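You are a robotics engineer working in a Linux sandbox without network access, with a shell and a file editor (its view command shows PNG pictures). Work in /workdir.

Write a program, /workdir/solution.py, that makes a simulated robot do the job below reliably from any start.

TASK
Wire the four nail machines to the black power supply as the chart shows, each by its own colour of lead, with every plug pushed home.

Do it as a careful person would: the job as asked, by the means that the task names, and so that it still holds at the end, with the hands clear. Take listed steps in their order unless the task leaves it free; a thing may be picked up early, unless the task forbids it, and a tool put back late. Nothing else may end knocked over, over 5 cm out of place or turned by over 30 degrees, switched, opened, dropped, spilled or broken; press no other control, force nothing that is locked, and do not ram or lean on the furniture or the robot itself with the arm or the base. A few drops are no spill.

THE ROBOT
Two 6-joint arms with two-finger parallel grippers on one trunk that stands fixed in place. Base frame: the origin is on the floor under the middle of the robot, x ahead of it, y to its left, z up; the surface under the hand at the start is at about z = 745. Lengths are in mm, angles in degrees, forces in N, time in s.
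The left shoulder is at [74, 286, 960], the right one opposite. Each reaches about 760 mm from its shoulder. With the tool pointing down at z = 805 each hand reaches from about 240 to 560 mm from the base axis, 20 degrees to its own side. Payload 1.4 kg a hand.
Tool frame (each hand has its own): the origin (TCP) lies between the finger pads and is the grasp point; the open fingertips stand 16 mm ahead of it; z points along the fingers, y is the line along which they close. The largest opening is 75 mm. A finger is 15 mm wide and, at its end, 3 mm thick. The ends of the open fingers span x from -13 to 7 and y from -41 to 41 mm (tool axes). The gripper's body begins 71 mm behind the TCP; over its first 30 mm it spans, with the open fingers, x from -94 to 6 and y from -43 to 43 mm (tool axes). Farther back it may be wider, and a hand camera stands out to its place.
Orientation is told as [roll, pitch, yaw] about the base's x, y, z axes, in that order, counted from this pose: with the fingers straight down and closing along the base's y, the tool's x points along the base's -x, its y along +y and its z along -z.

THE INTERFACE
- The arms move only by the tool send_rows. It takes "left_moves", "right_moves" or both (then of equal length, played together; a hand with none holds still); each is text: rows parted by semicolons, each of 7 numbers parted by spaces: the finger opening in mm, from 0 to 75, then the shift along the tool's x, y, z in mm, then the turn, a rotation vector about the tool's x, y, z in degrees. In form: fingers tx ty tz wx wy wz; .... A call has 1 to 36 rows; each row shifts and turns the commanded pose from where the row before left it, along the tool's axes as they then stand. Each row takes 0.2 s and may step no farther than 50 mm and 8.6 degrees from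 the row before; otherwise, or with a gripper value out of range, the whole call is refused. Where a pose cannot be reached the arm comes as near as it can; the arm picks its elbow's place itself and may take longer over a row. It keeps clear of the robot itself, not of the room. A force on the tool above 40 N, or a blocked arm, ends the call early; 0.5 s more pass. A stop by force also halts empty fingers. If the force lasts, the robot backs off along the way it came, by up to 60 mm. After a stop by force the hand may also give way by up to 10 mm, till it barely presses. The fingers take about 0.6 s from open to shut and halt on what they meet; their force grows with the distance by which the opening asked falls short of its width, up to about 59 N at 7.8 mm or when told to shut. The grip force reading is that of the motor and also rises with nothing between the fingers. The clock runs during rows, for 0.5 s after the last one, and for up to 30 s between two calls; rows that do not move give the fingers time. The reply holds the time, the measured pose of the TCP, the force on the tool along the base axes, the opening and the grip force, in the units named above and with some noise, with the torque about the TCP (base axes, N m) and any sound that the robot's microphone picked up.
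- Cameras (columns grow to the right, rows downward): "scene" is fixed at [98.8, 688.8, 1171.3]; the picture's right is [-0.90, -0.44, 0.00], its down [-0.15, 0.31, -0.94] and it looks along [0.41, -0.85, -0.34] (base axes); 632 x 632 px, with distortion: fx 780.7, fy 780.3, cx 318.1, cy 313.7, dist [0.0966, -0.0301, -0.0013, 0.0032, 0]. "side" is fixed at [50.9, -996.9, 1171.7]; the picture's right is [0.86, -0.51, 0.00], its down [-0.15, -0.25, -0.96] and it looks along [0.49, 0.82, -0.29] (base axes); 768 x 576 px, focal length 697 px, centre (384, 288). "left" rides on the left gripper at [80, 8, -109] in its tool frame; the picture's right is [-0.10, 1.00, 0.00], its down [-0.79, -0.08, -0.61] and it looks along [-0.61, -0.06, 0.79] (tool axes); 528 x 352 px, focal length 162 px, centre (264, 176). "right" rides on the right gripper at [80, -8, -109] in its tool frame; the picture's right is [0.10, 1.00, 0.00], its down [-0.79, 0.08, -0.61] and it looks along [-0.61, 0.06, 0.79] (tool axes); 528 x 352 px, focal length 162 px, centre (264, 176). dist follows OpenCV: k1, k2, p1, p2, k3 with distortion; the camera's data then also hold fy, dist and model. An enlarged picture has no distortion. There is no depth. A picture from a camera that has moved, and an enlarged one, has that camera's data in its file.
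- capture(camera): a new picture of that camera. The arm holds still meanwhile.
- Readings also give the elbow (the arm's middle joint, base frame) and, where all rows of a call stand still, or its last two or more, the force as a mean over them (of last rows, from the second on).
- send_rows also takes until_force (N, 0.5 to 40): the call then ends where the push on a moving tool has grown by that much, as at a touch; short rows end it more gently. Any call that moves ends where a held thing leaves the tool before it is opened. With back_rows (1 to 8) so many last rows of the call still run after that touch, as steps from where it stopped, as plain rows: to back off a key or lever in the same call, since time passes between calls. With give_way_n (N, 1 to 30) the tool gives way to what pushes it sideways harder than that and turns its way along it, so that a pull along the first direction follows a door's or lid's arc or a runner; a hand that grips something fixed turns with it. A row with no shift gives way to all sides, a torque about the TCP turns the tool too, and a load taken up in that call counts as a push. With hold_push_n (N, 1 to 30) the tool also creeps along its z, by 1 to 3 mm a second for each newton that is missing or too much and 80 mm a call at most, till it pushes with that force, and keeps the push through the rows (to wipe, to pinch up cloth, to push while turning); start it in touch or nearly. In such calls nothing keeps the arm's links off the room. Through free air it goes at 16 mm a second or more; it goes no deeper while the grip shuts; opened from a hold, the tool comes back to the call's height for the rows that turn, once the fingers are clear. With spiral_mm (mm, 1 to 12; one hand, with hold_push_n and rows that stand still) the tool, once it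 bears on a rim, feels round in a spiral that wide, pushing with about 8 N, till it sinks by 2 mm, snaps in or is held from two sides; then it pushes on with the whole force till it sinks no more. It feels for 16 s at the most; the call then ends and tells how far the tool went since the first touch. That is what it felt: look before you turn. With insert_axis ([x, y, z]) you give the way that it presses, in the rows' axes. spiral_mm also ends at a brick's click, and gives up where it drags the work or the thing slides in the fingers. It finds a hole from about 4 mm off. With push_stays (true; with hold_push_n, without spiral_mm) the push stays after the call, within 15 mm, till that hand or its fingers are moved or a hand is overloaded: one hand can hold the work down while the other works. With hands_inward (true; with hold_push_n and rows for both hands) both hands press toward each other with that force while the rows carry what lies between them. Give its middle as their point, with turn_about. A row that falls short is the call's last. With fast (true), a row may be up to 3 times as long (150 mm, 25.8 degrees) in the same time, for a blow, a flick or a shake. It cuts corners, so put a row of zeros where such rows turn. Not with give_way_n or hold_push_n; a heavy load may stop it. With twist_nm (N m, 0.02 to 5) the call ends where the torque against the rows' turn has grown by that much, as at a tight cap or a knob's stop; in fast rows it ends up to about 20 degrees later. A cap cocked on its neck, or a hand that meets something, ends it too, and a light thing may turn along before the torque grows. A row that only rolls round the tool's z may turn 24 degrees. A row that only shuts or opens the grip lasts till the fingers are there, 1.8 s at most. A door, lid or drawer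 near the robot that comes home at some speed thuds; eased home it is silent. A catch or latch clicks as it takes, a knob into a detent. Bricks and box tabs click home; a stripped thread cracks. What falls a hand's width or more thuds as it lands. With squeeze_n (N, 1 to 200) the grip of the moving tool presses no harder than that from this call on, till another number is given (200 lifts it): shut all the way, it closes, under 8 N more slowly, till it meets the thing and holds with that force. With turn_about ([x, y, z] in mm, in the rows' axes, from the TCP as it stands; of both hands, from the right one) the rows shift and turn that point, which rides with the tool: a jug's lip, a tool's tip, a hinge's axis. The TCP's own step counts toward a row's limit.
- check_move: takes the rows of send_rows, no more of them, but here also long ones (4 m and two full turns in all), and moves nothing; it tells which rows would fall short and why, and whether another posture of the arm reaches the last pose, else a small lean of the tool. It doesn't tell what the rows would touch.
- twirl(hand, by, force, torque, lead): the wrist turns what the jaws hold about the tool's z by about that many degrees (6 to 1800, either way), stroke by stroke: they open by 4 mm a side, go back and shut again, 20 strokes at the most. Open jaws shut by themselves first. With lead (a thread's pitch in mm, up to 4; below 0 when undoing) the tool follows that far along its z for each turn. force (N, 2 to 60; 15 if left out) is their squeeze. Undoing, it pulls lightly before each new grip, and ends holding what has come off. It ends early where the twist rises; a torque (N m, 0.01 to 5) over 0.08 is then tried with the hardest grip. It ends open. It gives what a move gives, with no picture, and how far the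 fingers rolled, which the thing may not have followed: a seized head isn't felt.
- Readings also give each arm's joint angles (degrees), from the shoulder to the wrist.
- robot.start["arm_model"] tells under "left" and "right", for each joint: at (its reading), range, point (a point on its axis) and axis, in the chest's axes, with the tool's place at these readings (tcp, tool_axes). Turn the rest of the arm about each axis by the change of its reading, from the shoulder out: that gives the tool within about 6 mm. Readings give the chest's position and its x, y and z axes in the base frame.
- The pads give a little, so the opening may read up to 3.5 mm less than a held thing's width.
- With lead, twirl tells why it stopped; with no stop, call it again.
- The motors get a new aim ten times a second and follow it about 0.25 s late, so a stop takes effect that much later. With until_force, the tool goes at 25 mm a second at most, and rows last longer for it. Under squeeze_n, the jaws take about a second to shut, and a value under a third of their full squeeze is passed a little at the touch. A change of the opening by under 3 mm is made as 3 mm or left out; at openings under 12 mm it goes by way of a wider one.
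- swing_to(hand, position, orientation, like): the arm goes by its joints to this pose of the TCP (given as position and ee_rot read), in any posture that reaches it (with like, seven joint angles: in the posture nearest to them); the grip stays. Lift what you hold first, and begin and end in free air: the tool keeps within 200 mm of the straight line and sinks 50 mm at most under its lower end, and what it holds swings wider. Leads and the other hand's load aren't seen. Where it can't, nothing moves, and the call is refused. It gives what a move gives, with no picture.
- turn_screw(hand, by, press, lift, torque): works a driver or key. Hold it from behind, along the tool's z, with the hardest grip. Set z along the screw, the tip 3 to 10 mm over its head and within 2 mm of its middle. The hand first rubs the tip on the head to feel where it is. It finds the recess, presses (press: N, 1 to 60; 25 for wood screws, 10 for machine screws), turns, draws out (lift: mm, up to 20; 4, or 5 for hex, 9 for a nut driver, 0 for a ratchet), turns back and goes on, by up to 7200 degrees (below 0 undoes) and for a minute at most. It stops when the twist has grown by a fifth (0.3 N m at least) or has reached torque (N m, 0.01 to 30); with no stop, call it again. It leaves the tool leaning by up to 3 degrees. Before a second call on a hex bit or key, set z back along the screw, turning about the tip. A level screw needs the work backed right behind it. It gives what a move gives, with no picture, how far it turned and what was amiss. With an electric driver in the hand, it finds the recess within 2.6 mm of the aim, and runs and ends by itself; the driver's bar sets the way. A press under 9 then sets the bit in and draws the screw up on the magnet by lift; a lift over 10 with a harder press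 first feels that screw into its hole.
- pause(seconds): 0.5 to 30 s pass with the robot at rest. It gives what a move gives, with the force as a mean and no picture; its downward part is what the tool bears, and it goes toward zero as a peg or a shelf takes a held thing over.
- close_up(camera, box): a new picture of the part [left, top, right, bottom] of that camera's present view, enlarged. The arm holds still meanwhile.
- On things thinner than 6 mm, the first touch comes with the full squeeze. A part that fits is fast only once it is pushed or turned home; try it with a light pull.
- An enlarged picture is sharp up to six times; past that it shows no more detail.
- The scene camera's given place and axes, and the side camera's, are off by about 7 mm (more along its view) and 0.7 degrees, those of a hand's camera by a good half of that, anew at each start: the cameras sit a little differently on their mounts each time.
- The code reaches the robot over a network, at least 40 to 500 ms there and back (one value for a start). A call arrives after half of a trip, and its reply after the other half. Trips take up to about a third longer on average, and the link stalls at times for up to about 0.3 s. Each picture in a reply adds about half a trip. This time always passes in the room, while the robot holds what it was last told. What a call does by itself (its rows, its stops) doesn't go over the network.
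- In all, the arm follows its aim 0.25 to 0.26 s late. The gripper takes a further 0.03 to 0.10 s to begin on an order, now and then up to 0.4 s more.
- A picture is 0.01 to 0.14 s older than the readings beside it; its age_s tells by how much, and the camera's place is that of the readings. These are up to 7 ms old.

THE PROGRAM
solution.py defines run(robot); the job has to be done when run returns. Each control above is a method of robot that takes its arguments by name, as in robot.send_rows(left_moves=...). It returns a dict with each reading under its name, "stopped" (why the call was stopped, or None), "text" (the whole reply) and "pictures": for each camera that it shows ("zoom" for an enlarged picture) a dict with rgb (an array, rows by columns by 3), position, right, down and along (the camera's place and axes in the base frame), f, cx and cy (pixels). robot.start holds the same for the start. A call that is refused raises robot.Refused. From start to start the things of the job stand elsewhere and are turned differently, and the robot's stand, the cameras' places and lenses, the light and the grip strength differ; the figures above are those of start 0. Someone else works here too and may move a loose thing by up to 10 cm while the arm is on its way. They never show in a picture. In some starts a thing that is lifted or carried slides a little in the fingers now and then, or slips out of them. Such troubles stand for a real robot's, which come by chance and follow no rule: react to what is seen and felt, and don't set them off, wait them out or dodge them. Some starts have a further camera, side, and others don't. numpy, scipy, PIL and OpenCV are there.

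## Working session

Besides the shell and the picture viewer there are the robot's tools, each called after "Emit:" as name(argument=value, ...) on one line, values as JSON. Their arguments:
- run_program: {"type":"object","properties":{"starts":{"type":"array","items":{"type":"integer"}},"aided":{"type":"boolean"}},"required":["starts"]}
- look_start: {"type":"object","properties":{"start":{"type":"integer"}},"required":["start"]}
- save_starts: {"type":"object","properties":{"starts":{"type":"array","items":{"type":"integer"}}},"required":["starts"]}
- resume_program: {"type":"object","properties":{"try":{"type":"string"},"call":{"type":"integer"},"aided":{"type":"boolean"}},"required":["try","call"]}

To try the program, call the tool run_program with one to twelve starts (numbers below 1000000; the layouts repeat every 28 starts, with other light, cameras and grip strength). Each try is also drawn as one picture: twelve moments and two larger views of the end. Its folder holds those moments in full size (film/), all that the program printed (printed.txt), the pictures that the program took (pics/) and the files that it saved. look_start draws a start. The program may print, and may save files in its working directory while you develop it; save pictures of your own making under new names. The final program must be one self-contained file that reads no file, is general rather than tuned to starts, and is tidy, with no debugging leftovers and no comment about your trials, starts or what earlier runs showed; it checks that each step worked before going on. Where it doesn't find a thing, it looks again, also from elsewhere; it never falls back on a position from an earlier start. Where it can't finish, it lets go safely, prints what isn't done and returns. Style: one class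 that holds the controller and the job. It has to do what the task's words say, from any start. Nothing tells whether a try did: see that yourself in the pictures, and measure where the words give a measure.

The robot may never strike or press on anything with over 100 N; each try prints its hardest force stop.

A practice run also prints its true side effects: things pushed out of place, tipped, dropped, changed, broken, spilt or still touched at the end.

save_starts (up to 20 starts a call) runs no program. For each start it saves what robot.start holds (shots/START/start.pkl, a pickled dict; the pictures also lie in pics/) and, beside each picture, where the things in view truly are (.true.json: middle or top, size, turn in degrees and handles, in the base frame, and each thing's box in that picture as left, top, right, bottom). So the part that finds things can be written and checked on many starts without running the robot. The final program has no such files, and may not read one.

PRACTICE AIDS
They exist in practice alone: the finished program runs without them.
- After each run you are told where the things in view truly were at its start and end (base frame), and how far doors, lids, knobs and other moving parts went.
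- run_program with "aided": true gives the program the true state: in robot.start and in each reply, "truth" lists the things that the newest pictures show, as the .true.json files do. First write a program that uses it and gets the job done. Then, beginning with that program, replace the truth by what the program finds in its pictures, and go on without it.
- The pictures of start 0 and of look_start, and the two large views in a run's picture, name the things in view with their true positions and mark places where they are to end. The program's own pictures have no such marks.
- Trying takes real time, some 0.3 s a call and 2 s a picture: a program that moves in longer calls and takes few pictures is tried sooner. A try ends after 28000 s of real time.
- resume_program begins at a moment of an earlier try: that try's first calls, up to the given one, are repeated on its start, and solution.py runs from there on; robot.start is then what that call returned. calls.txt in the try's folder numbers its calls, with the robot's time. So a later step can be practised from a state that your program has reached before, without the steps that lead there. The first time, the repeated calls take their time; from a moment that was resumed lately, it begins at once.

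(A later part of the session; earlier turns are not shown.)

```bash
cd /workdir && ls && wc -l src/*.py dev/*.py && cat src/00_head.py src/10_arm.py
```

```text
__pycache__
build.sh
dev
pics
runs
shots
solution.py
src
start0
tmp
   219 src/00_head.py
   236 src/10_arm.py
   320 src/20_survey.py
     5 src/25_chart.py
   109 src/30_plugs.py
   153 src/40_plan.py
   206 src/50_act.py
     3 src/90_end.py
    68 dev/base.py
    21 dev/col.py
    32 dev/dry.py
    22 dev/e2.py
     4 dev/ed.py
    40 dev/geo.py
    10 dev/hist.py
    44 dev/kfit.py
    22 dev/kfit2.py
    12 dev/lead.py
    16 dev/mont.py
    13 dev/pic.py
     8 dev/plot.py
    19 dev/reach.py
    55 dev/rec.py
    34 dev/replay.py
    75 dev/sfm.py
    17 dev/sm.py
     5 dev/sv.py
    17 dev/t1.py
    18 dev/t10.py
    31 dev/t11.py
     8 dev/t12.py
     7 dev/t13.py
     7 dev/t14.py
    22 dev/t2.py
    23 dev/t3.py
    17 dev/t4.py
     5 dev/t5.py
    12 dev/t6.py
    19 dev/t7.py
    11 dev/t8.py
    13 dev/t9.py
    26 dev/top.py
     5 dev/tr.py
     8 dev/tx.py
     2 dev/x.py
    14 dev/y.py
    12 dev/z.py
  2045 total
"""Wire the four nail machines to the power supply as the chart shows.

Lengths are in mm and poses are 4x4 matrices. The job is worked out in the bench
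frame: the base frame, levelled and shifted so that the bench top is z = 0.
"""
from itertools import combinations, permutations, product
from types import SimpleNamespace as Record

import cv2
import numpy as np
from scipy import ndimage, sparse
from scipy.spatial.transform import Rotation

UP = np.array([0.0, 0.0, 1.0])
TOOL_DOWN = np.diag([-1.0, 1.0, -1.0])
JOINTS = [0, 1, 3, 4, 5, 6]  # the readings that belong to real joints
STIFFNESS = np.array([70e3, 70e3, 70e3, 9e3, 9e3, 9e3])  # of the joints, N mm a radian
MOUNT = (146, 416, 833, 893)  # the slab that carries the arms: its front, half its width, bottom and top
BENCH_GUESS = 745.0

# Paints: hue, its tolerance, least and greatest saturation.
LEADS = {"red": (358, 13, 0.5, 1.0), "green": (122, 28, 0.33, 1.0),
         "yellow": (47, 13, 0.52, 1.0), "blue": (223, 16, 0.42, 1.0)}
MACHINES = {"nail drill": (352, 20, 0.17, 0.5), "wax warmer": (282, 32, 0.15, 0.6),
            "brush cleaner": (172, 24, 0.2, 0.75)}
WHITE_MACHINE, SUPPLY = "dust fan", "power supply"

# A plug is measured from its shoulder, where the metal barrel leaves the body.
PLUG_RADIUS = 6.0
BARREL = 9.0
BODY = ((0.0, 6.0), (-28.0, 6.0))  # (place along the axis, radius)
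RELIEF = ((-28.0, 4.1), (-38.0, 2.8))
SOCKET_HEIGHT = 34.0
SOCKET_RADII = (3.2, 5.4, 8.8, 11.5)  # hole, gap, metal ring, surrounding face
# Blocks behind a socket: half their width, from and to which depth, height.
MACHINE_SIZE = ((55, 1, 110, 66), (45, 8, 85, 106))
OUTLET_SIZE = ((32, 1, 220, 66),)
PLUGGED_SIZE = ((6, -45, 0, 41),)

TILT = 35.0  # lean of the hand that keeps its body off the machines
OPENING = 22.0
FINGER_END = np.array([-0.5, 0.0, 16.0])  # the middle of the fingers' ends, in tool axes
BODY_HOLD, NECK_HOLD = -13.0, -36.0  # where along a plug the fingers' ends can take it
# Grips: where, whether the hand faces against the plug, and its leans. Only the first can push a plug in.
PLUGGING = Record(hold=BODY_HOLD, flip=0, tilt=TILT, roll=0)
GRIPS = [PLUGGING] + [Record(hold=hold, flip=flip, tilt=tilt, roll=roll) for (hold, tilt, roll), flip in product((
    (BODY_HOLD, 25, 0), (BODY_HOLD, 5, 0), (NECK_HOLD, 25, 0), (NECK_HOLD, 5, 0),
    (BODY_HOLD, 8, 18), (BODY_HOLD, 8, -18)), (0, 180))]
ORDER = ("blue", "red", "yellow", "green")
STRAIN = 16.0  # the hand trails its command by more than this only where something holds it back
FLEX = 0.33  # mm by which the arm bends for each newton without the motors reading it
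# Balls (x, y, z, radius) in tool axes that cover the fingers, the gripper's body, the wrist and the camera.
HAND = np.array([(x, side * y, z, r) for side in (-1, 1) for x, y, z, r in (
    (3, 13, 13, 3), (-5, 13, 13, 3), (-22, 18, -8, 4), (-42, 24, -31, 5), (-78, 30, -53, 6), (0, 20, -25, 6),
    (0, 30, -55, 6), (-84, 34, -80, 11), (-44, 34, -80, 11), (-4, 34, -80, 11), (-44, 0, -125, 33),
    (-44, 0, -170, 42), (35, 4, -120, 9), (87, 6, -118, 20))], float)


def unit(v):
    return v / np.linalg.norm(v, axis=-1, keepdims=True)


def turn(vector):
    return cv2.Rodrigues(np.asarray(vector, float))[0]


def turn_of(matrix):
    return Rotation.from_matrix(matrix).as_rotvec()


def pose(rotation, position):
    result = np.eye(4)
    result[:3, :3], result[:3, 3] = rotation, position
    return result


def inverse(frame):
    return pose(frame[:3, :3].T, -frame[:3, :3].T @ frame[:3, 3])


def apply(frame, points):
    return points @ frame[:3, :3].T + frame[:3, 3]


def shifted(frame, shift):
    return pose(frame[:3, :3], frame[:3, 3] + shift)


def heading(yaw):
    return np.array([np.cos(np.radians(yaw)), np.sin(np.radians(yaw)), 0.0])


def yaw_of(vector):
    return np.degrees(np.arctan2(vector[1], vector[0]))


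def wrap(angle):
    return (angle + 180) % 360 - 180


def attitude(yaw, tilt, roll=0.0):
    """Tool axes that face yaw, the fingers leaning forward by tilt and sideways by roll."""
    yaw, tilt, roll = np.radians([yaw, tilt, roll])
    return turn([0, 0, yaw]) @ turn([roll, 0, 0]) @ turn([0, -tilt, 0]) @ TOOL_DOWN


def difference(goal, frame):
    """The shift and the rotation vector that lead from frame to goal."""
    return goal[:3, 3] - frame[:3, 3], turn_of(goal[:3, :3] @ frame[:3, :3].T)


def line(start, goal, step, angle=7.0):
    """Evenly spaced poses after start, up to goal."""
    shift, spin = difference(goal, start)
    count = int(np.ceil(max(1, np.linalg.norm(shift) / step, np.degrees(np.linalg.norm(spin)) / angle)))
    return [pose(turn(spin * k) @ start[:3, :3], start[:3, 3] + shift * k)
            for k in np.arange(1, count + 1) / count]


def hand_gap(*beyond):
    """The hand's distance from a block, from how far its balls lie beyond the block in each direction."""
    return np.min(np.linalg.norm(np.maximum(beyond, 0), axis=0) - HAND[:, 3])


def project(view, points):
    """Pixel (column, row) of points; what lies behind the camera falls far outside."""
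    local = (points - view.camera[:3, 3]) @ view.camera[:3, :3]
    return local[..., :2] / np.maximum(local[..., 2:], 1.0) * view.f + view.centre


def sight(view, pixels):
    """Directions of pixels in the camera's own axes."""
    flat = (np.asarray(pixels, float) - view.centre) / view.f
    return unit(np.concatenate([flat, np.ones_like(flat[..., :1])], axis=-1))


def sample(image, pixels):
    return cv2.remap(image, pixels.astype(np.float32), None, cv2.INTER_LINEAR)


def in_sight(view, pixels):
    """Which pixels lie in the picture and clear of the camera's own gripper."""
    x, y = np.moveaxis((pixels - view.centre) / view.f, -1, 0)
    hand = (y > -0.22) & (np.abs(x) < np.minimum(0.65 * (y + 0.3), 0.6) + view.opening / 280)
    return ~hand & (pixels >= 0).all(-1) & (pixels <= np.array(view.rgb.shape[1::-1]) - 1).all(-1)


def between_fingers(view, points):
    """Which points the camera sees through the gap between fingers that hold a plug."""
    eye, points = apply(inverse(view.tool), view.camera[:3, 3]), apply(inverse(view.tool), points)
    clear = True
    for normal, offset, half in (([1, 0, 0], 6.0, 6.8), ([1, 0, -0.87], -21.0, 5.3)):
        share = (offset - eye @ normal) / ((points - eye) @ normal)
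        clear = clear & (np.abs(eye[1] + share * (points[..., 1] - eye[1])) < half)
    return clear


def grid(origin, across, down, columns, rows):
    """Points of a plane, laid out like a picture."""
    return origin + np.multiply.outer(rows, down)[:, None] + np.multiply.outer(columns, across)[None]


def meeting(origins, directions):
    """The point nearest to a bundle of rays, or to each of several bundles."""
    normal = np.eye(3) * (1 + 1e-9) - directions[..., :, None] * directions[..., None, :]
    return np.linalg.solve(normal.sum(-3), (normal @ origins[..., None]).sum(-3))[..., 0]


def crossings(origins, rays, height, within):
    """Points near a height in which three or more rays meet, the best supported first."""
    origins, rays, places = np.reshape(origins, (-1, 3)), np.reshape(rays, (-1, 3)), []
    pairs = np.argwhere(np.triu(np.abs(rays @ rays.T) < 0.97))
    points = meeting(origins[pairs], rays[pairs])
    close = np.linalg.norm(np.cross(points - origins[pairs[:, 0]], rays[pairs[:, 0]]), axis=1) < 1.8
    points = points[close & (np.abs(points[:, 2] - height) < within)]
    support = np.linalg.norm(np.cross(points[:, None] - origins, rays), axis=2) < 1.8
    while len(support) and support.sum(1).max() >= 3:
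        best = support[support.sum(1).argmax()].copy()
        point = meeting(origins[best], rays[best])
        if (rays[best] @ rays[best].T).min() < 0.97:
            places.append(point)
        support &= ~best & (np.linalg.norm(np.cross(point - origins, rays), axis=1) > 5)
    return places


def painted(rgb, paint):
    """Where a picture shows a paint."""
    hue, tolerance, least, greatest = paint
    h, s, v = np.moveaxis(cv2.cvtColor(rgb.astype(np.float32) / 255, cv2.COLOR_RGB2HSV), -1, 0)
    return (np.abs(wrap(h - hue)) < tolerance) & (s >= least) & (s <= greatest) & (s * v > 0.06)


def cabled(rgb, but=None):
    """Where a picture shows any lead, but for one colour."""
    masks = [painted(rgb, (hue, tolerance, 0.75 * least, 1.0))
             for colour, (hue, tolerance, least, _) in LEADS.items() if colour != but]
    return np.any(masks, axis=0).astype(np.float32)


def strength(rgb, paint):
    """How much of a paint each pixel holds; grey, white and black hold none."""
    h, s, v = np.moveaxis(cv2.cvtColor(rgb.astype(np.float32) / 255, cv2.COLOR_RGB2HSV), -1, 0)
    return s * v * np.exp(-0.5 * (wrap(h - paint[0]) / paint[1]) ** 2) * np.minimum(1, s / (1.4 * paint[2])) ** 2


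def summit(values, index):
    """The place of a sampled peak, to a fraction of a sample."""
    if not 0 < index < len(values) - 1:
        return float(index)
    before, top, after = values[index - 1:index + 2]
    return index + 0.5 * (after - before) / max(2 * top - before - after, 1e-9)


def likeness(a, b):
    """Normalised correlation."""
    a, b = a - a.mean(), b - b.mean()
    return float((a * b).sum() / (np.sqrt((a * a).sum() * (b * b).sum()) + 1e-9))


class Wirer:
    """The controller of both arms and the wiring job."""

    # What an arm's readings miss: six joint zeros, the camera's shift and turn on its mount,
    # the sag of the shoulder and of two wrist joints per mm of lever, and the first joint's play.
    ERROR_MEAN = np.r_[np.zeros(12), 1.8e-5, 9e-5, 14e-5, 0.002]
    ERROR_SPREAD = np.r_[0.02, 0.012, 0.012, [0.05] * 3, 3, 3, 6, [0.005] * 3, 0.6e-5, 3e-5, 5e-5, 0.0006]

    def __init__(self, robot):
        self.robot = robot
        self.level = pose(np.eye(3), -BENCH_GUESS * UP)
        self.arms = [self.make_arm("left", 1), self.make_arm("right", -1)]
        self.views, self.links = [], []
        self.inlets, self.outlets = [], []
        self.row, self.heard = None, ""
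        self.failures = []
        self.take(robot.start)
        for arm in self.arms:
            arm.aim = arm.read

    # ---- arm model

    def make_arm(self, name, side):
        start = self.robot.start
        model = start["arm_model"][name]
        chest = pose(np.array(start["chest axes"]).T, start["chest position"])
        tool = pose(turn(turn_of(np.array(model["tool_axes"]).T)), model["tcp"])
        angles = np.radians(model["at"])[JOINTS]
        picture = start["pictures"][name]
        return Record(
            name=name, side=side, rest=angles, rest_tool=chest @ tool, angles=angles,
            limits=np.radians(model["range"])[JOINTS],
            points=apply(chest, np.array(model["point"])[JOINTS]),
            axes=unit(np.array(model["axis"])[JOINTS] @ chest[:3, :3].T),
            mount=inverse(self.reading(start, name)) @ self.camera_of(picture),
            f=picture["f"], size=np.array(picture["rgb"].shape[1::-1]), gains=np.ones(3),
            error=self.ERROR_MEAN.copy(), play=0.0, opening=start[name + "_gripper_width"], held=None)

    @staticmethod
    def reading(reply, name):
        rotation = Rotation.from_euler("xyz", reply[name + "_ee_rot"], degrees=True).as_matrix()
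        return pose(rotation @ TOOL_DOWN, reply[name + "_position"])

    @staticmethod
    def camera_of(picture):
        axes = np.c_[picture["right"], picture["down"], picture["along"]]
        return pose(turn(turn_of(axes)), picture["position"])

    @staticmethod
    def chain(arm, angles):
        """The tool's pose and each joint's point and axis at these angles (base frame)."""
        rotation, shift = np.eye(3), np.zeros(3)
        points, axes = np.empty((6, 3)), np.empty((6, 3))
        for k in range(6):
            points[k], axes[k] = rotation @ arm.points[k] + shift, rotation @ arm.axes[k]
            rotation = rotation @ turn(arm.axes[k] * (angles[k] - arm.rest[k]))
            shift = points[k] - rotation @ arm.points[k]
        return pose(rotation, shift) @ arm.rest_tool, points, axes

    def solve(self, arm, goal):
        """True joint angles for a pose of the tool, or None where it is too far."""
        goal = inverse(self.level) @ goal
        bearing = yaw_of(apply(goal, np.array([-44.0, 0, -166])) - arm.points[0])
        sense = np.sign(arm.axes[0, 2])
        angles = np.radians([sense * bearing, 45, 80, 40, 90, sense * wrap(bearing - yaw_of(-goal[:3, 0]))])
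        for _ in range(16):
            tool, points, axes = self.chain(arm, angles)
            shift, spin = difference(goal, tool)
            miss = np.r_[shift, 200 * spin]
            if np.abs(miss).max() < 0.2:
                return angles
            slope = np.vstack([np.cross(axes, tool[:3, 3] - points).T, 200 * axes.T])
            step = np.linalg.solve(slope.T @ slope + 25 * np.eye(6), slope.T @ miss)
            angles = angles + step * min(1.0, 0.6 / np.abs(step).max())
        return None

    def reach(self, arm, goal):
        """What is left at a pose, in degrees of the tightest joint or mm from the mount; negative if out of reach."""
        angles = self.solve(arm, goal)
        if angles is None:
            return -90.0
        room = np.minimum(angles - arm.limits[:, 0], arm.limits[:, 1] - angles) - np.abs(arm.error[:6])
        x, y, z = apply(self.chain(arm, angles - arm.error[:6])[0], HAND[:, :3]).T
        gap = hand_gap(x - MOUNT[0], np.abs(y) - MOUNT[1], np.maximum(MOUNT[2] - z, z - MOUNT[3]))
        return min(np.degrees(room).min(), np.degrees(angles[2]) - 28, gap - 10)

    def correction(self, arm, angles, play, error):
        """The motion from where the motors read the hand to where it truly is (base frame)."""
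        tool, points, axes = self.chain(arm, angles)
        lever = np.sum(np.cross(points[5] + 25 * tool[:3, 2] - points, -UP) * axes, axis=1)
        true = angles + error[:6]
        true[[1, 3, 4]] += error[12:15] * lever[[1, 3, 4]]
        true[0] += error[15] * play
        return self.chain(arm, true)[0] @ inverse(tool)

    def tool(self, arm):
        return self.level @ self.correction(arm, arm.angles, arm.play, arm.error) @ arm.read

    def as_read(self, arm, goal):
        """What the motors have to read for the tool to be truly at goal."""
        angles = self.solve(arm, goal)
        angles = arm.angles if angles is None else angles - arm.error[:6]
        return inverse(self.level @ self.correction(arm, angles, arm.play, arm.error)) @ goal

    def bearing(self, arm, read, point, force):
        """The aim that makes the soft joints hold a read pose while the tool pushes with a force at a point."""
        angles = self.solve(arm, self.level @ read)
        angles = arm.angles if angles is None else angles
        tool, points, axes = self.chain(arm, angles)
        torques = np.cross(axes, apply(inverse(self.level), point) - points) @ (force @ self.level[:3, :3])
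        return self.chain(arm, angles + torques / STIFFNESS)[0] @ inverse(tool) @ read

    def take(self, reply):
        """Keep the readings of a reply."""
        for arm in self.arms:
            angles = np.radians(reply[arm.name + "_joint angles"])[JOINTS]
            arm.play = np.clip(arm.play - (angles[0] - arm.angles[0]) / self.ERROR_MEAN[15], -1, 1)
            arm.angles, arm.read = angles, self.reading(reply, arm.name)
            arm.width = reply[arm.name + "_gripper_width"]

    def other(self, arm):
        return self.arms[arm is self.arms[0]]

    # ---- motion

    def send(self, arm, aims):
        """Lead the commanded pose through some aims; False if the robot stopped early or fell short."""
        for first in range(0, len(aims), 36):
            rows = []
            for aim in aims[first:first + 36]:
                step = inverse(arm.aim) @ aim
                numbers = [arm.opening, *step[:3, 3], *np.degrees(turn_of(step[:3, :3]))]
                rows.append(" ".join(f"{number:.3f}" for number in numbers))
                arm.aim = aim
            reply = self.robot.send_rows(**{arm.name + "_moves": "; ".join(rows)})
            self.heard = reply.get("heard") or ""
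            self.take(self.robot.pause(seconds=1.5) if reply["stopped"] else reply)
            if reply["stopped"] or "out of reach" in reply["text"]:
                self.log("  SHORT", reply["text"].partition("(row")[2][:80])
                arm.aim = arm.read
                return False
        return True

    def lag(self, arm):
        """How far the command is ahead of the hand."""
        return self.level[:3, :3] @ (arm.aim - arm.read)[:3, 3]

    def move(self, arm, goals, step=30.0):
        """Go along straight lines through poses; a carried lead that pulls taut turns the hand back."""
        aims = [arm.aim]
        for goal in goals:
            aims += line(aims[-1], self.as_read(arm, goal), min(step, 20) if arm.held else step, 8.0)
        if not arm.held:
            return self.send(arm, aims[1:] + aims[-1:])
        done = 0
        for k in range(1, len(aims)):
            if k + 1 == len(aims) or np.linalg.norm((aims[k] - aims[done])[:3, 3]) > 35:
                if not self.send(arm, aims[done + 1:k + 1]) or arm.width < 2:
                    return False
                if np.linalg.norm(self.lag(arm)) > STRAIN:
                    self.log("  STRAIN", self.lag(arm))
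                    self.send(arm, aims[max(0, done - 1):k][::-1])
                    return False
                done = k
        return True

    def nudge(self, arm, shift, spin=np.zeros(3)):
        """Shift and turn the commanded pose from where it is."""
        back = self.level[:3, :3].T
        aim = pose(turn(back @ spin) @ arm.aim[:3, :3], arm.aim[:3, 3] + back @ shift)
        return self.send(arm, line(arm.aim, aim, 5.0))

    def creep(self, arm, goal, way, within, pace=3.0):
        """Advance along way to goal in small steps, working off what friction leaves to the sides."""
        for _ in range(16):
            shift = (goal - self.tool(arm))[:3, 3]
            ahead = shift @ way
            aside = shift - ahead * way
            off = np.linalg.norm(aside)
            if (ahead < 1 and off < within) or np.linalg.norm(self.lag(arm)) > 0.7 * STRAIN:
                break
            step = np.clip(0.8 * ahead, -pace, pace * np.clip(2.5 - off / within, 0, 1))
            if not self.nudge(arm, step * way + aside * min(0.6, 3 / off)):
                return False
        return True

    def grip(self, arm, opening, rows=1):
        arm.opening = opening
        self.send(arm, [arm.aim] * rows)

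    def clearance(self, goal, spare=None):
        """The hand's least distance from the machines, the supply and their plugs, but for that in spare."""
        centres, least = apply(goal, HAND[:, :3]), 99.0
        for socket in self.inlets + self.outlets:
            if np.linalg.norm(socket.centre - goal[:3, 3]) < 330:
                depth = (centres - socket.centre) @ socket.axis
                across = np.abs((centres - socket.centre) @ np.cross(socket.axis, UP))
                for half, front, back, top in socket.size + PLUGGED_SIZE * bool(socket.plug and socket is not spare):
                    gap = hand_gap(across - half, np.maximum(front - depth, depth - back), centres[:, 2] - top)
                    least = min(least, gap)
        return least

    def swing(self, arm, start, goal):
        """Poses on the straight line from start to goal, turning the way that the wrist can."""
        first, last = self.solve(arm, start), self.solve(arm, goal)
        if first is None or last is None:
            return line(start, goal, 40, 16)
        count = int(max(np.degrees(np.abs(last - first).max()) / 15, np.linalg.norm((goal - start)[:3, 3]) / 55)) + 1
        return [pose((self.level @ self.chain(arm, first + k * (last - first))[0])[:3, :3],
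                     (start + k * (goal - start))[:3, 3]) for k in np.arange(1, count + 1) / count]

    def travel(self, arm, goal):
        """Go to a pose by the lowest way that the arm can follow clear of the station."""
        start, routes = self.tool(arm), []
        for height, retreat in product((75, 110, 150), (0, 50, 100, -50)):
            back = -retreat * self.row.ahead if self.row else 0
            ends = [shifted(end, max(0, height - end[2, 3]) * UP + back * ((self.clearance(end) < 60) == (retreat > 0)))
                    for end in (start, goal)]
            route = [ends[0], *self.swing(arm, *ends), goal]
            flaw = max(max(0, 15 - self.clearance(stop)) + max(0, 2 - self.reach(arm, stop)) / 4 for stop in route[:-1])
            routes.append((flaw, len(routes), route))
            if flaw == 0:
                break
        route = min(routes)[2]
        return self.move(arm, [b for a, b in zip([start] + route, route) if np.abs(a - b).max() > 0.01 or b is goal])

    def park(self, arm):
        goal = pose(attitude(0, 5), [260, 420 * arm.side, 230])
        if np.linalg.norm((self.tool(arm) - goal)[:3, 3]) > 30:
            self.travel(arm, goal)

    def go(self, arm, goal):
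        """Travel with the other arm out of the way."""
        self.park(self.other(arm))
        return self.travel(arm, goal) or (not arm.held and self.travel(arm, goal))
```

```bash
cd /workdir && cat src/20_survey.py src/25_chart.py
```

```text
    # ---- pictures and self-calibration

    def look(self, arm, at=None, zoom=1.0):
        """A picture of the hand's camera, enlarged about a point if one is given."""
        view = Record(arm=arm, angles=arm.angles, play=arm.play, opening=arm.width, read=arm.read @ arm.mount,
                      f=arm.f, centre=arm.size / 2)
        if at is None:
            reply = self.robot.capture(camera=arm.name)
        else:
            self.locate(view)
            half = arm.size / zoom / 2
            middle = np.clip(project(view, at), half, arm.size - half)
            box = [int(round(edge)) for edge in np.r_[middle - half, middle + half]]
            reply = self.robot.close_up(camera=arm.name, box=box)
        picture = reply["pictures"][arm.name if at is None else "zoom"]
        view.rgb = np.clip(picture["rgb"] * arm.gains, 0, 255).astype(np.uint8)
        view.f, view.centre = picture["f"], np.array([picture["cx"], picture["cy"]]) - 0.5
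        view.read = self.camera_of(picture)
        self.locate(view)
        return view

    def locate(self, view):
        """Work out where the tool and the camera truly were for a view."""
        arm, error = view.arm, view.arm.error
        view.tool = self.level @ self.correction(arm, view.angles, view.play, error) @ view.read @ inverse(arm.mount)
        view.camera = view.tool @ pose(turn(error[9:12]) @ arm.mount[:3, :3], arm.mount[:3, 3] + error[6:9])

    def remember(self, view):
        """Add a view to the survey and link its features with those of the earlier ones."""
        rows, columns = np.indices(view.rgb.shape[:2])
        mask = in_sight(view, np.dstack([columns, rows])).astype(np.uint8)
        sift = cv2.SIFT_create(nfeatures=800, contrastThreshold=0.015)
        spots, keys = sift.detectAndCompute(cv2.cvtColor(view.rgb, cv2.COLOR_RGB2GRAY), mask)
        if len(spots) < 20:
            return
        view.keys = np.sqrt(keys / keys.sum(1, keepdims=True))
        view.rays = sight(view, np.array([spot.pt for spot in spots]) - 0.25)
        view.first = sum(len(earlier.rays) for earlier in self.views)
        self.links += [self.match(view, earlier) + [view.first, earlier.first] for earlier in self.views]
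        self.views.append(view)

    @staticmethod
    def match(first, second):
        """Pairs of features in which two views see the same things."""
        alike = first.keys @ second.keys.T
        best = alike.argmax(1)
        runner_up, winner = (1 - np.partition(alike, -2, axis=1)[:, -2:]).T
        keep = np.flatnonzero((winner < 0.64 * runner_up) & (alike.argmax(0)[best] == np.arange(len(best))))
        pairs = np.c_[keep, best[keep]]
        if len(pairs) < 18:
            return pairs[:0]
        a, b = first.rays[pairs[:, 0]], second.rays[pairs[:, 1]]
        _, fits = cv2.findEssentialMat(a[:, :2] / a[:, 2:], b[:, :2] / b[:, 2:], np.eye(3),
                                       cv2.USAC_FAST, 0.99, 0.004, 100)
        return pairs[:0] if fits is None or np.count_nonzero(fits) < 16 else pairs[fits.ravel() > 0]

    def tracks(self):
        """Features that were seen from three or more places: (thing, view, ray) of each sighting."""
        links, rays = np.concatenate(self.links), np.concatenate([view.rays for view in self.views])
        owner = np.repeat(np.arange(len(self.views)), [len(view.rays) for view in self.views])
        graph = sparse.coo_matrix((np.ones(len(links)), links.T), shape=(len(rays),) * 2)
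        thing = sparse.csgraph.connected_components(graph, directed=False)[1]
        stand = np.unique([view.angles for view in self.views], axis=0, return_inverse=True)[1].ravel()
        views, stands = (np.bincount(np.unique(np.c_[thing, by], axis=0)[:, 0]) for by in (owner, stand[owner]))
        keep = ((stands >= 3) & (views == np.bincount(thing)))[thing]
        return np.unique(thing[keep], return_inverse=True)[1], owner[keep], rays[keep]

    def calibrate(self):
        """Choose both arms' errors so that the rays to each feature meet; False if they still miss."""
        thing, owner, rays = self.tracks()
        if len(thing) < 200:
            return False
        member = sparse.csr_matrix((np.ones(len(thing)), (thing, np.arange(len(thing)))))
        weights = np.ones((len(thing), 1))

        def misses(guess):
            for arm, part in zip(self.arms, guess.reshape(2, -1)):
                arm.error = self.ERROR_MEAN + part * self.ERROR_SPREAD
            for view in self.views:
                self.locate(view)
            cameras = np.array([view.camera for view in self.views])[owner]
            eyes, lines = cameras[:, :3, 3], np.einsum("nij,nj->ni", cameras[:, :3, :3], rays)
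            normal = (np.eye(3) * (1 + 1e-8) - lines[:, :, None] * lines[:, None, :]) * weights[:, None] ** 2
            points = np.linalg.solve((member @ normal.reshape(-1, 9)).reshape(-1, 3, 3),
                                     (member @ np.einsum("nij,nj->ni", normal, eyes))[..., None])[..., 0]
            return np.cross(lines, unit(points[thing] - eyes))

        guess = np.concatenate([(arm.error - self.ERROR_MEAN) / self.ERROR_SPREAD for arm in self.arms])
        for scale in (0.05, 0.02, 0.01, 0.005, 0.003, 0.003, 0.002, 0.002, 0.002, 0.002):
            weights = 1 / (1 + np.sum(misses(guess) ** 2, 1, keepdims=True) / (2 * scale) ** 2) / (3 * scale)
            miss = (misses(guess) * weights).ravel()
            slope = np.array([(misses(guess + 1e-4 * step) * weights).ravel() - miss
                              for step in np.eye(len(guess))]) / 1e-4
            guess = guess - np.linalg.solve(slope @ slope.T + np.eye(len(guess)), slope @ miss + guess)
        self.dbg = np.sqrt(np.diag(np.linalg.inv(slope @ slope.T + np.eye(len(guess))))), len(thing), np.median(np.linalg.norm(misses(guess), axis=1))
        return np.median(np.linalg.norm(misses(guess), axis=1)) < 0.005

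    # ---- the station

    def overview(self, higher):
        """Look over the bench from high up, in many postures of each arm."""
        postures = [(300, 330, 230, 0, 5, 0), (330, 380, 200, 40, 25, -15), (370, 300, 180, -55, 30, 10),
                    (380, 180, 170, 30, 35, 15), (340, 130, 170, -90, 20, -15), (390, 130, 170, -10, 0, 0),
                    (330, 200, 180, -20, 25, -28), (350, 280, 170, -10, 30, 28), (380, 330, 170, -5, 0, 0)]
        for arm in self.arms:
            arm.opening = 0
            self.move(arm, [pose(attitude(0, 5), [300, 330 * arm.side, 230])])
        for arm in self.arms:
            for x, y, z, yaw, tilt, roll in postures:
                goal = pose(attitude(yaw * arm.side, tilt, roll * arm.side), [x, y * arm.side, z + higher])
                if self.reach(arm, goal) > 0:
                    self.move(arm, [goal])
                    self.remember(self.look(arm))

    def balance(self):
        """Take each camera's colour cast out, by the grey of the bench."""
        points = grid(np.zeros(3), heading(0), heading(90), np.arange(320, 480, 8), np.arange(-300, 500, 8))
        for arm in self.arms:
            views = [view for view in self.views if view.arm is arm]
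            seen = np.concatenate([sample(v.rgb, project(v, points))[in_sight(v, project(v, points))] for v in views])
            seen = seen[(seen.max(1) > 50) & (seen.min(1) > 0.7 * seen.max(1))]
            gains = 1 / np.median(seen / seen.mean(1, keepdims=True), axis=0)
            arm.gains = arm.gains * gains
            for view in views:
                view.rgb = np.clip(view.rgb * gains, 0, 255).astype(np.uint8)

    def find_row(self):
        """The line of the machines' fronts, roughly, from where the views agree on their colours."""
        points = grid(np.zeros(3), heading(0), heading(90), np.arange(0, 900, 6), np.arange(-900, 900, 6))
        shares = []
        for height in (12, 50):
            seen, votes = 3, 0
            for view in self.views:
                pixels = project(view, points + height * UP)
                flat, clear = sample(view.rgb, pixels), in_sight(view, pixels)
                seen = seen + clear
                votes = votes + np.array([painted(flat, paint) & clear for paint in MACHINES.values()])
            shares.append(ndimage.uniform_filter(votes / seen, (1, 3, 3)))
        shares = ndimage.uniform_filter(np.min(shares, axis=0), (1, 9, 9)).reshape(len(MACHINES), -1)
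        if shares.max(1).min() < 0.15:
            return None
        points, places = points.reshape(-1, 3), []
        for share in shares:
            near = np.linalg.norm(points - points[share.argmax()], axis=1) < 90
            places.append(points[near & (share > 0.7 * share.max())].mean(0))
        middle = np.mean(places, axis=0)
        ahead = np.cross(np.linalg.svd(places - middle)[2][0], UP)
        ahead *= np.sign(ahead @ middle)
        right = np.cross(ahead, UP)
        spread = (places - middle) @ right
        self.dbg2 = shares.max(1), np.array(places)[:, :2].ravel()
        return Record(middle=middle + right * (spread.max() + spread.min()) / 2 - 25 * ahead,
                      ahead=ahead, right=right, half=np.ptp(spread) / 2)

    def sweep(self, distance, height):
        """Look at the fronts from close by, all along the row."""
        row = self.row
        for arm in self.arms:
            self.park(self.other(arm))
            for k, along in enumerate(np.linspace(-row.half - 40, row.half + 40, 11) * arm.side):
                spot = row.middle + along * row.right
                for back, roll in product((distance, distance + 50), (0, 25)):
                    goal = pose(attitude(yaw_of(row.ahead) - 22 * (-1) ** k * arm.side, TILT, -roll * arm.side),
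                                spot - back * row.ahead + height * UP)
                    if goal[1, 3] * arm.side > -90 and self.reach(arm, goal) > 3:
                        self.move(arm, [goal])
                        self.remember(self.look(arm))
                        self.remember(self.look(arm, spot + 20 * row.ahead + SOCKET_HEIGHT * UP, 2.2))
                        break

    @staticmethod
    def ringness(patch, clear, scale):
        """How well the rings of a socket explain the clear part of a face (scale: pixels a mm) about each pixel."""
        reach = np.arange(-int(12 * scale), int(12 * scale) + 1) / scale
        radius = np.hypot(*np.meshgrid(reach, reach))
        zones = np.diff([0 * radius] + [np.clip((edge - radius) * scale + 0.5, 0, 1) for edge in SOCKET_RADII], axis=0)
        crown = np.clip(-4 * reach[:, None] / np.maximum(radius, 1) - 1.5, 0, 1) * zones[2]  # catches the light
        zones = np.array([*zones[:2], zones[2] - crown, crown, zones[3]])
        tones = np.log(patch / 100 + 0.15)
        layers = (np.dstack([tones, np.sum(tones ** 2, 2), np.ones(clear.shape)]) * clear[..., None]).astype(np.float32)
        sums = np.array([cv2.filter2D(layers, -1, zone / zones.sum()) for zone in zones])
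        areas = np.maximum(sums[..., 4], 1e-4)
        flat = np.sum(sums[..., :3].sum(0) ** 2, 2) / areas.sum(0)
        explained = np.sum(np.sum(sums[..., :3] ** 2, 3) / areas, 0) - flat
        hole, ring = (sums[part, ..., :3].mean(3).sum(0) / areas[part].sum(0) for part in ([0], [2, 3]))
        seen = np.min((areas / (zones.sum((1, 2), keepdims=True) / zones.sum()))[[0, 1, 2, 4]], 0)
        return explained / (sums[..., 3].sum(0) - flat + 0.004 * areas.sum(0)) * (ring > hole + 0.2) * (seen > 0.3)

    def rings(self, view, origin, axis, width, height, scale):
        """Socket-like spots about origin on the upright plane across axis, best first: (score, point)."""
        right = np.cross(axis, UP)
        columns, rows = (np.arange(-half - 12, half + 12.01, 1 / scale) for half in (width, height))
        points = grid(origin, right, -UP, columns, rows)
        pixels = project(view, points)
        clear = in_sight(view, pixels) | (view.opening > 8 and between_fingers(view, points))
        score = self.ringness(sample(view.rgb, pixels), clear, scale)
        edge = int(12 * scale)
        peaks = (score == ndimage.maximum_filter(score, int(8 * scale))) & (score > 0.4)
        found = [(score[i, j], origin + right * (columns[0] + summit(score[i], j) / scale)
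                  - UP * (rows[0] + summit(score[:, j], i) / scale))
                 for i, j in np.argwhere(peaks[edge:-edge, edge:-edge]) + edge]
        return sorted(found, key=lambda spot: -spot[0])

    def find_sockets(self):
        """Places where the rays to socket-like spots in several views meet."""
        row, origins, rays = self.row, [], []
        for view in self.views:
            eye, spots = view.camera[:3, 3], []
            for depth in (-30, 5, 40, 80, 120):
                foot = row.middle + row.right * ((eye - row.middle) @ row.right) + depth * row.ahead
                spots += self.rings(view, foot + SOCKET_HEIGHT * UP, row.ahead, 220, 30, 1.0)
            own = []
            for score, point in sorted(spots, key=lambda spot: -spot[0]):
                if score > 0.55 and all(np.linalg.norm(unit(point - eye) - ray) > 0.02 for ray in own):
                    own.append(unit(point - eye))
            origins += [eye] * len(own)
            rays += own
        return [place for place in crossings(origins, rays, SOCKET_HEIGHT, 25)
                if abs((place - row.middle) @ row.ahead) < 150]

    def facing(self, point, axis, count):
        """The survey's sharpest views of a spot on a front."""
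        def sharpness(view):
            way = point - view.camera[:3, 3]
            return in_sight(view, project(view, point)) * view.f * (unit(way) @ axis) / np.linalg.norm(way)
        return [view for view in sorted(self.views, key=sharpness)[-count:] if sharpness(view) > 0]

    def front_of(self, place):
        """Whose front a socket is in, by the colour beside it."""
        points = grid(place, self.row.right, UP, np.r_[-28:-13:2, 14:29:2], np.arange(-8, 5, 3))
        colour = np.median([sample(view.rgb, project(view, points)) for view in self.facing(place, self.row.ahead, 4)],
                           axis=(0, 1, 2)).reshape(1, 1, 3)
        names = [name for name, paint in MACHINES.items() if painted(colour, paint).all()]
        self.dbg3.append(colour.ravel())
        return names[0] if names else WHITE_MACHINE if colour.mean() > 60 else SUPPLY

    @staticmethod
    def front_axis(views, place, guess):
        """The way into a machine: the turn of its front at which its foot and its writing come out level."""
        yaws, total = yaw_of(guess) + np.arange(-35, 35.1), 0
        for view in views:
            scores = []
            for yaw in yaws:
                pixels = project(view, grid(place, heading(yaw - 90), UP, np.arange(-45, 46), np.arange(-40, 29)))
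                clear = in_sight(view, pixels)
                steps = np.diff(np.log(sample(view.rgb, pixels) + 20.0), axis=0) * (clear[1:] & clear[:-1])[..., None]
                scores.append(np.sum(steps.mean(1) ** 2))
            total = total + np.array(scores)
        return heading(yaws[0] + summit(total, total.argmax()))

    def level_bench(self, sockets):
        """Tilt and shift the frame so that plugs and sockets lie at their heights; returns that motion."""
        points = [place - SOCKET_HEIGHT * UP for place in sockets]
        height = np.median(points, axis=0)[2]
        self.reframe(pose(np.eye(3), -height * UP))
        points = [point - height * UP for point in points]
        for colour in LEADS:
            seen = [(view.camera[:3, 3], unit(self.middle(plug) - view.camera[:3, 3]))
                    for view in self.views if view.f < 1.1 * view.arm.f
                    for plug in self.spot_plugs(view, colour) if plug.scores[0] > 0.75]
            if seen:
                points += [place - PLUG_RADIUS * UP for place in crossings(*zip(*seen), PLUG_RADIUS, 15)[:2]]
        points = np.array(points)
        middle = points.mean(0) * [1, 1, 0]
        terms, weights = np.c_[(points - middle)[:, :2], np.ones(len(points))], np.ones(len(points))
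        for _ in range(8):
            plane = np.linalg.solve(terms.T * weights @ terms + np.diag([600, 600, 0]), terms.T * weights @ points[:, 2])
            weights = 1 / (1 + (points[:, 2] - terms @ plane) ** 2)
        self.dbg4 = height, np.degrees(plane[:2]), points[:, 2] - terms @ plane
        rotation = turn([-plane[1], plane[0], 0])
        motion = pose(rotation, middle - rotation @ (middle + plane[2] * UP))
        self.reframe(motion)
        return motion @ pose(np.eye(3), -height * UP)

    def reframe(self, motion):
        self.level = motion @ self.level
        for view in self.views:
            self.locate(view)

    def map_station(self):
        """Name the sockets and note the bodies they are in; False unless all eight were found."""
        fronts = {}
        self.dbg3 = []
        for place in self.find_sockets():
            fronts.setdefault(self.front_of(place), []).append(place)
        names = [*MACHINES, WHITE_MACHINE]
        if any(name not in fronts for name in names) or len(fronts.get(SUPPLY, [])) < 4:
            return False
        outlets = sorted(fronts[SUPPLY][:4], key=lambda place: place @ self.row.right)
        if np.ptp(np.diff(outlets, axis=0), axis=0).max() > 6:
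            return False
        places = np.array([fronts[name][0] for name in names] + outlets)
        inlets, outlets = apply(self.level_bench(places), places).reshape(2, 4, 3)
        right = np.linalg.svd((inlets - inlets.mean(0)) * [1, 1, 0])[2][0]
        self.row.right = right * np.sign(right @ self.row.right)
        self.row.ahead, self.row.middle = np.cross(UP, self.row.right), inlets.mean(0) * [1, 1, 0]
        self.inlets = [Record(name=name, centre=place, size=MACHINE_SIZE, plug=None,
                              axis=self.front_axis(self.facing(place, self.row.ahead, 6), place, self.row.ahead))
                       for name, place in zip(names, inlets)]
        axis = unit(np.cross(UP, [-3, -1, 1, 3] @ outlets))
        self.outlets = [Record(name=f"outlet {k + 1}", centre=place, axis=axis, size=OUTLET_SIZE, plug=None)
                        for k, place in enumerate(outlets)]
        return True

    def survey(self):
        """Calibrate the arms and map the station, looking again from elsewhere if need be."""
        for attempt, (distance, height) in enumerate([(60, 130), (100, 140), (30, 150)]):
            if attempt != 1 or self.row is None:
                self.overview(25 * attempt)
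                if not self.calibrate():
                    continue
                self.balance()
                self.row = self.find_row()
            if self.row is not None:
                self.sweep(distance, height)
                if self.calibrate() and self.map_station():
                    return True
        return False


    def read_chart(self):
        for socket, colour in zip(self.inlets + self.outlets, "red yellow blue green blue yellow green red".split()):
            socket.colour, socket.regrips = colour, 0
        return True
```

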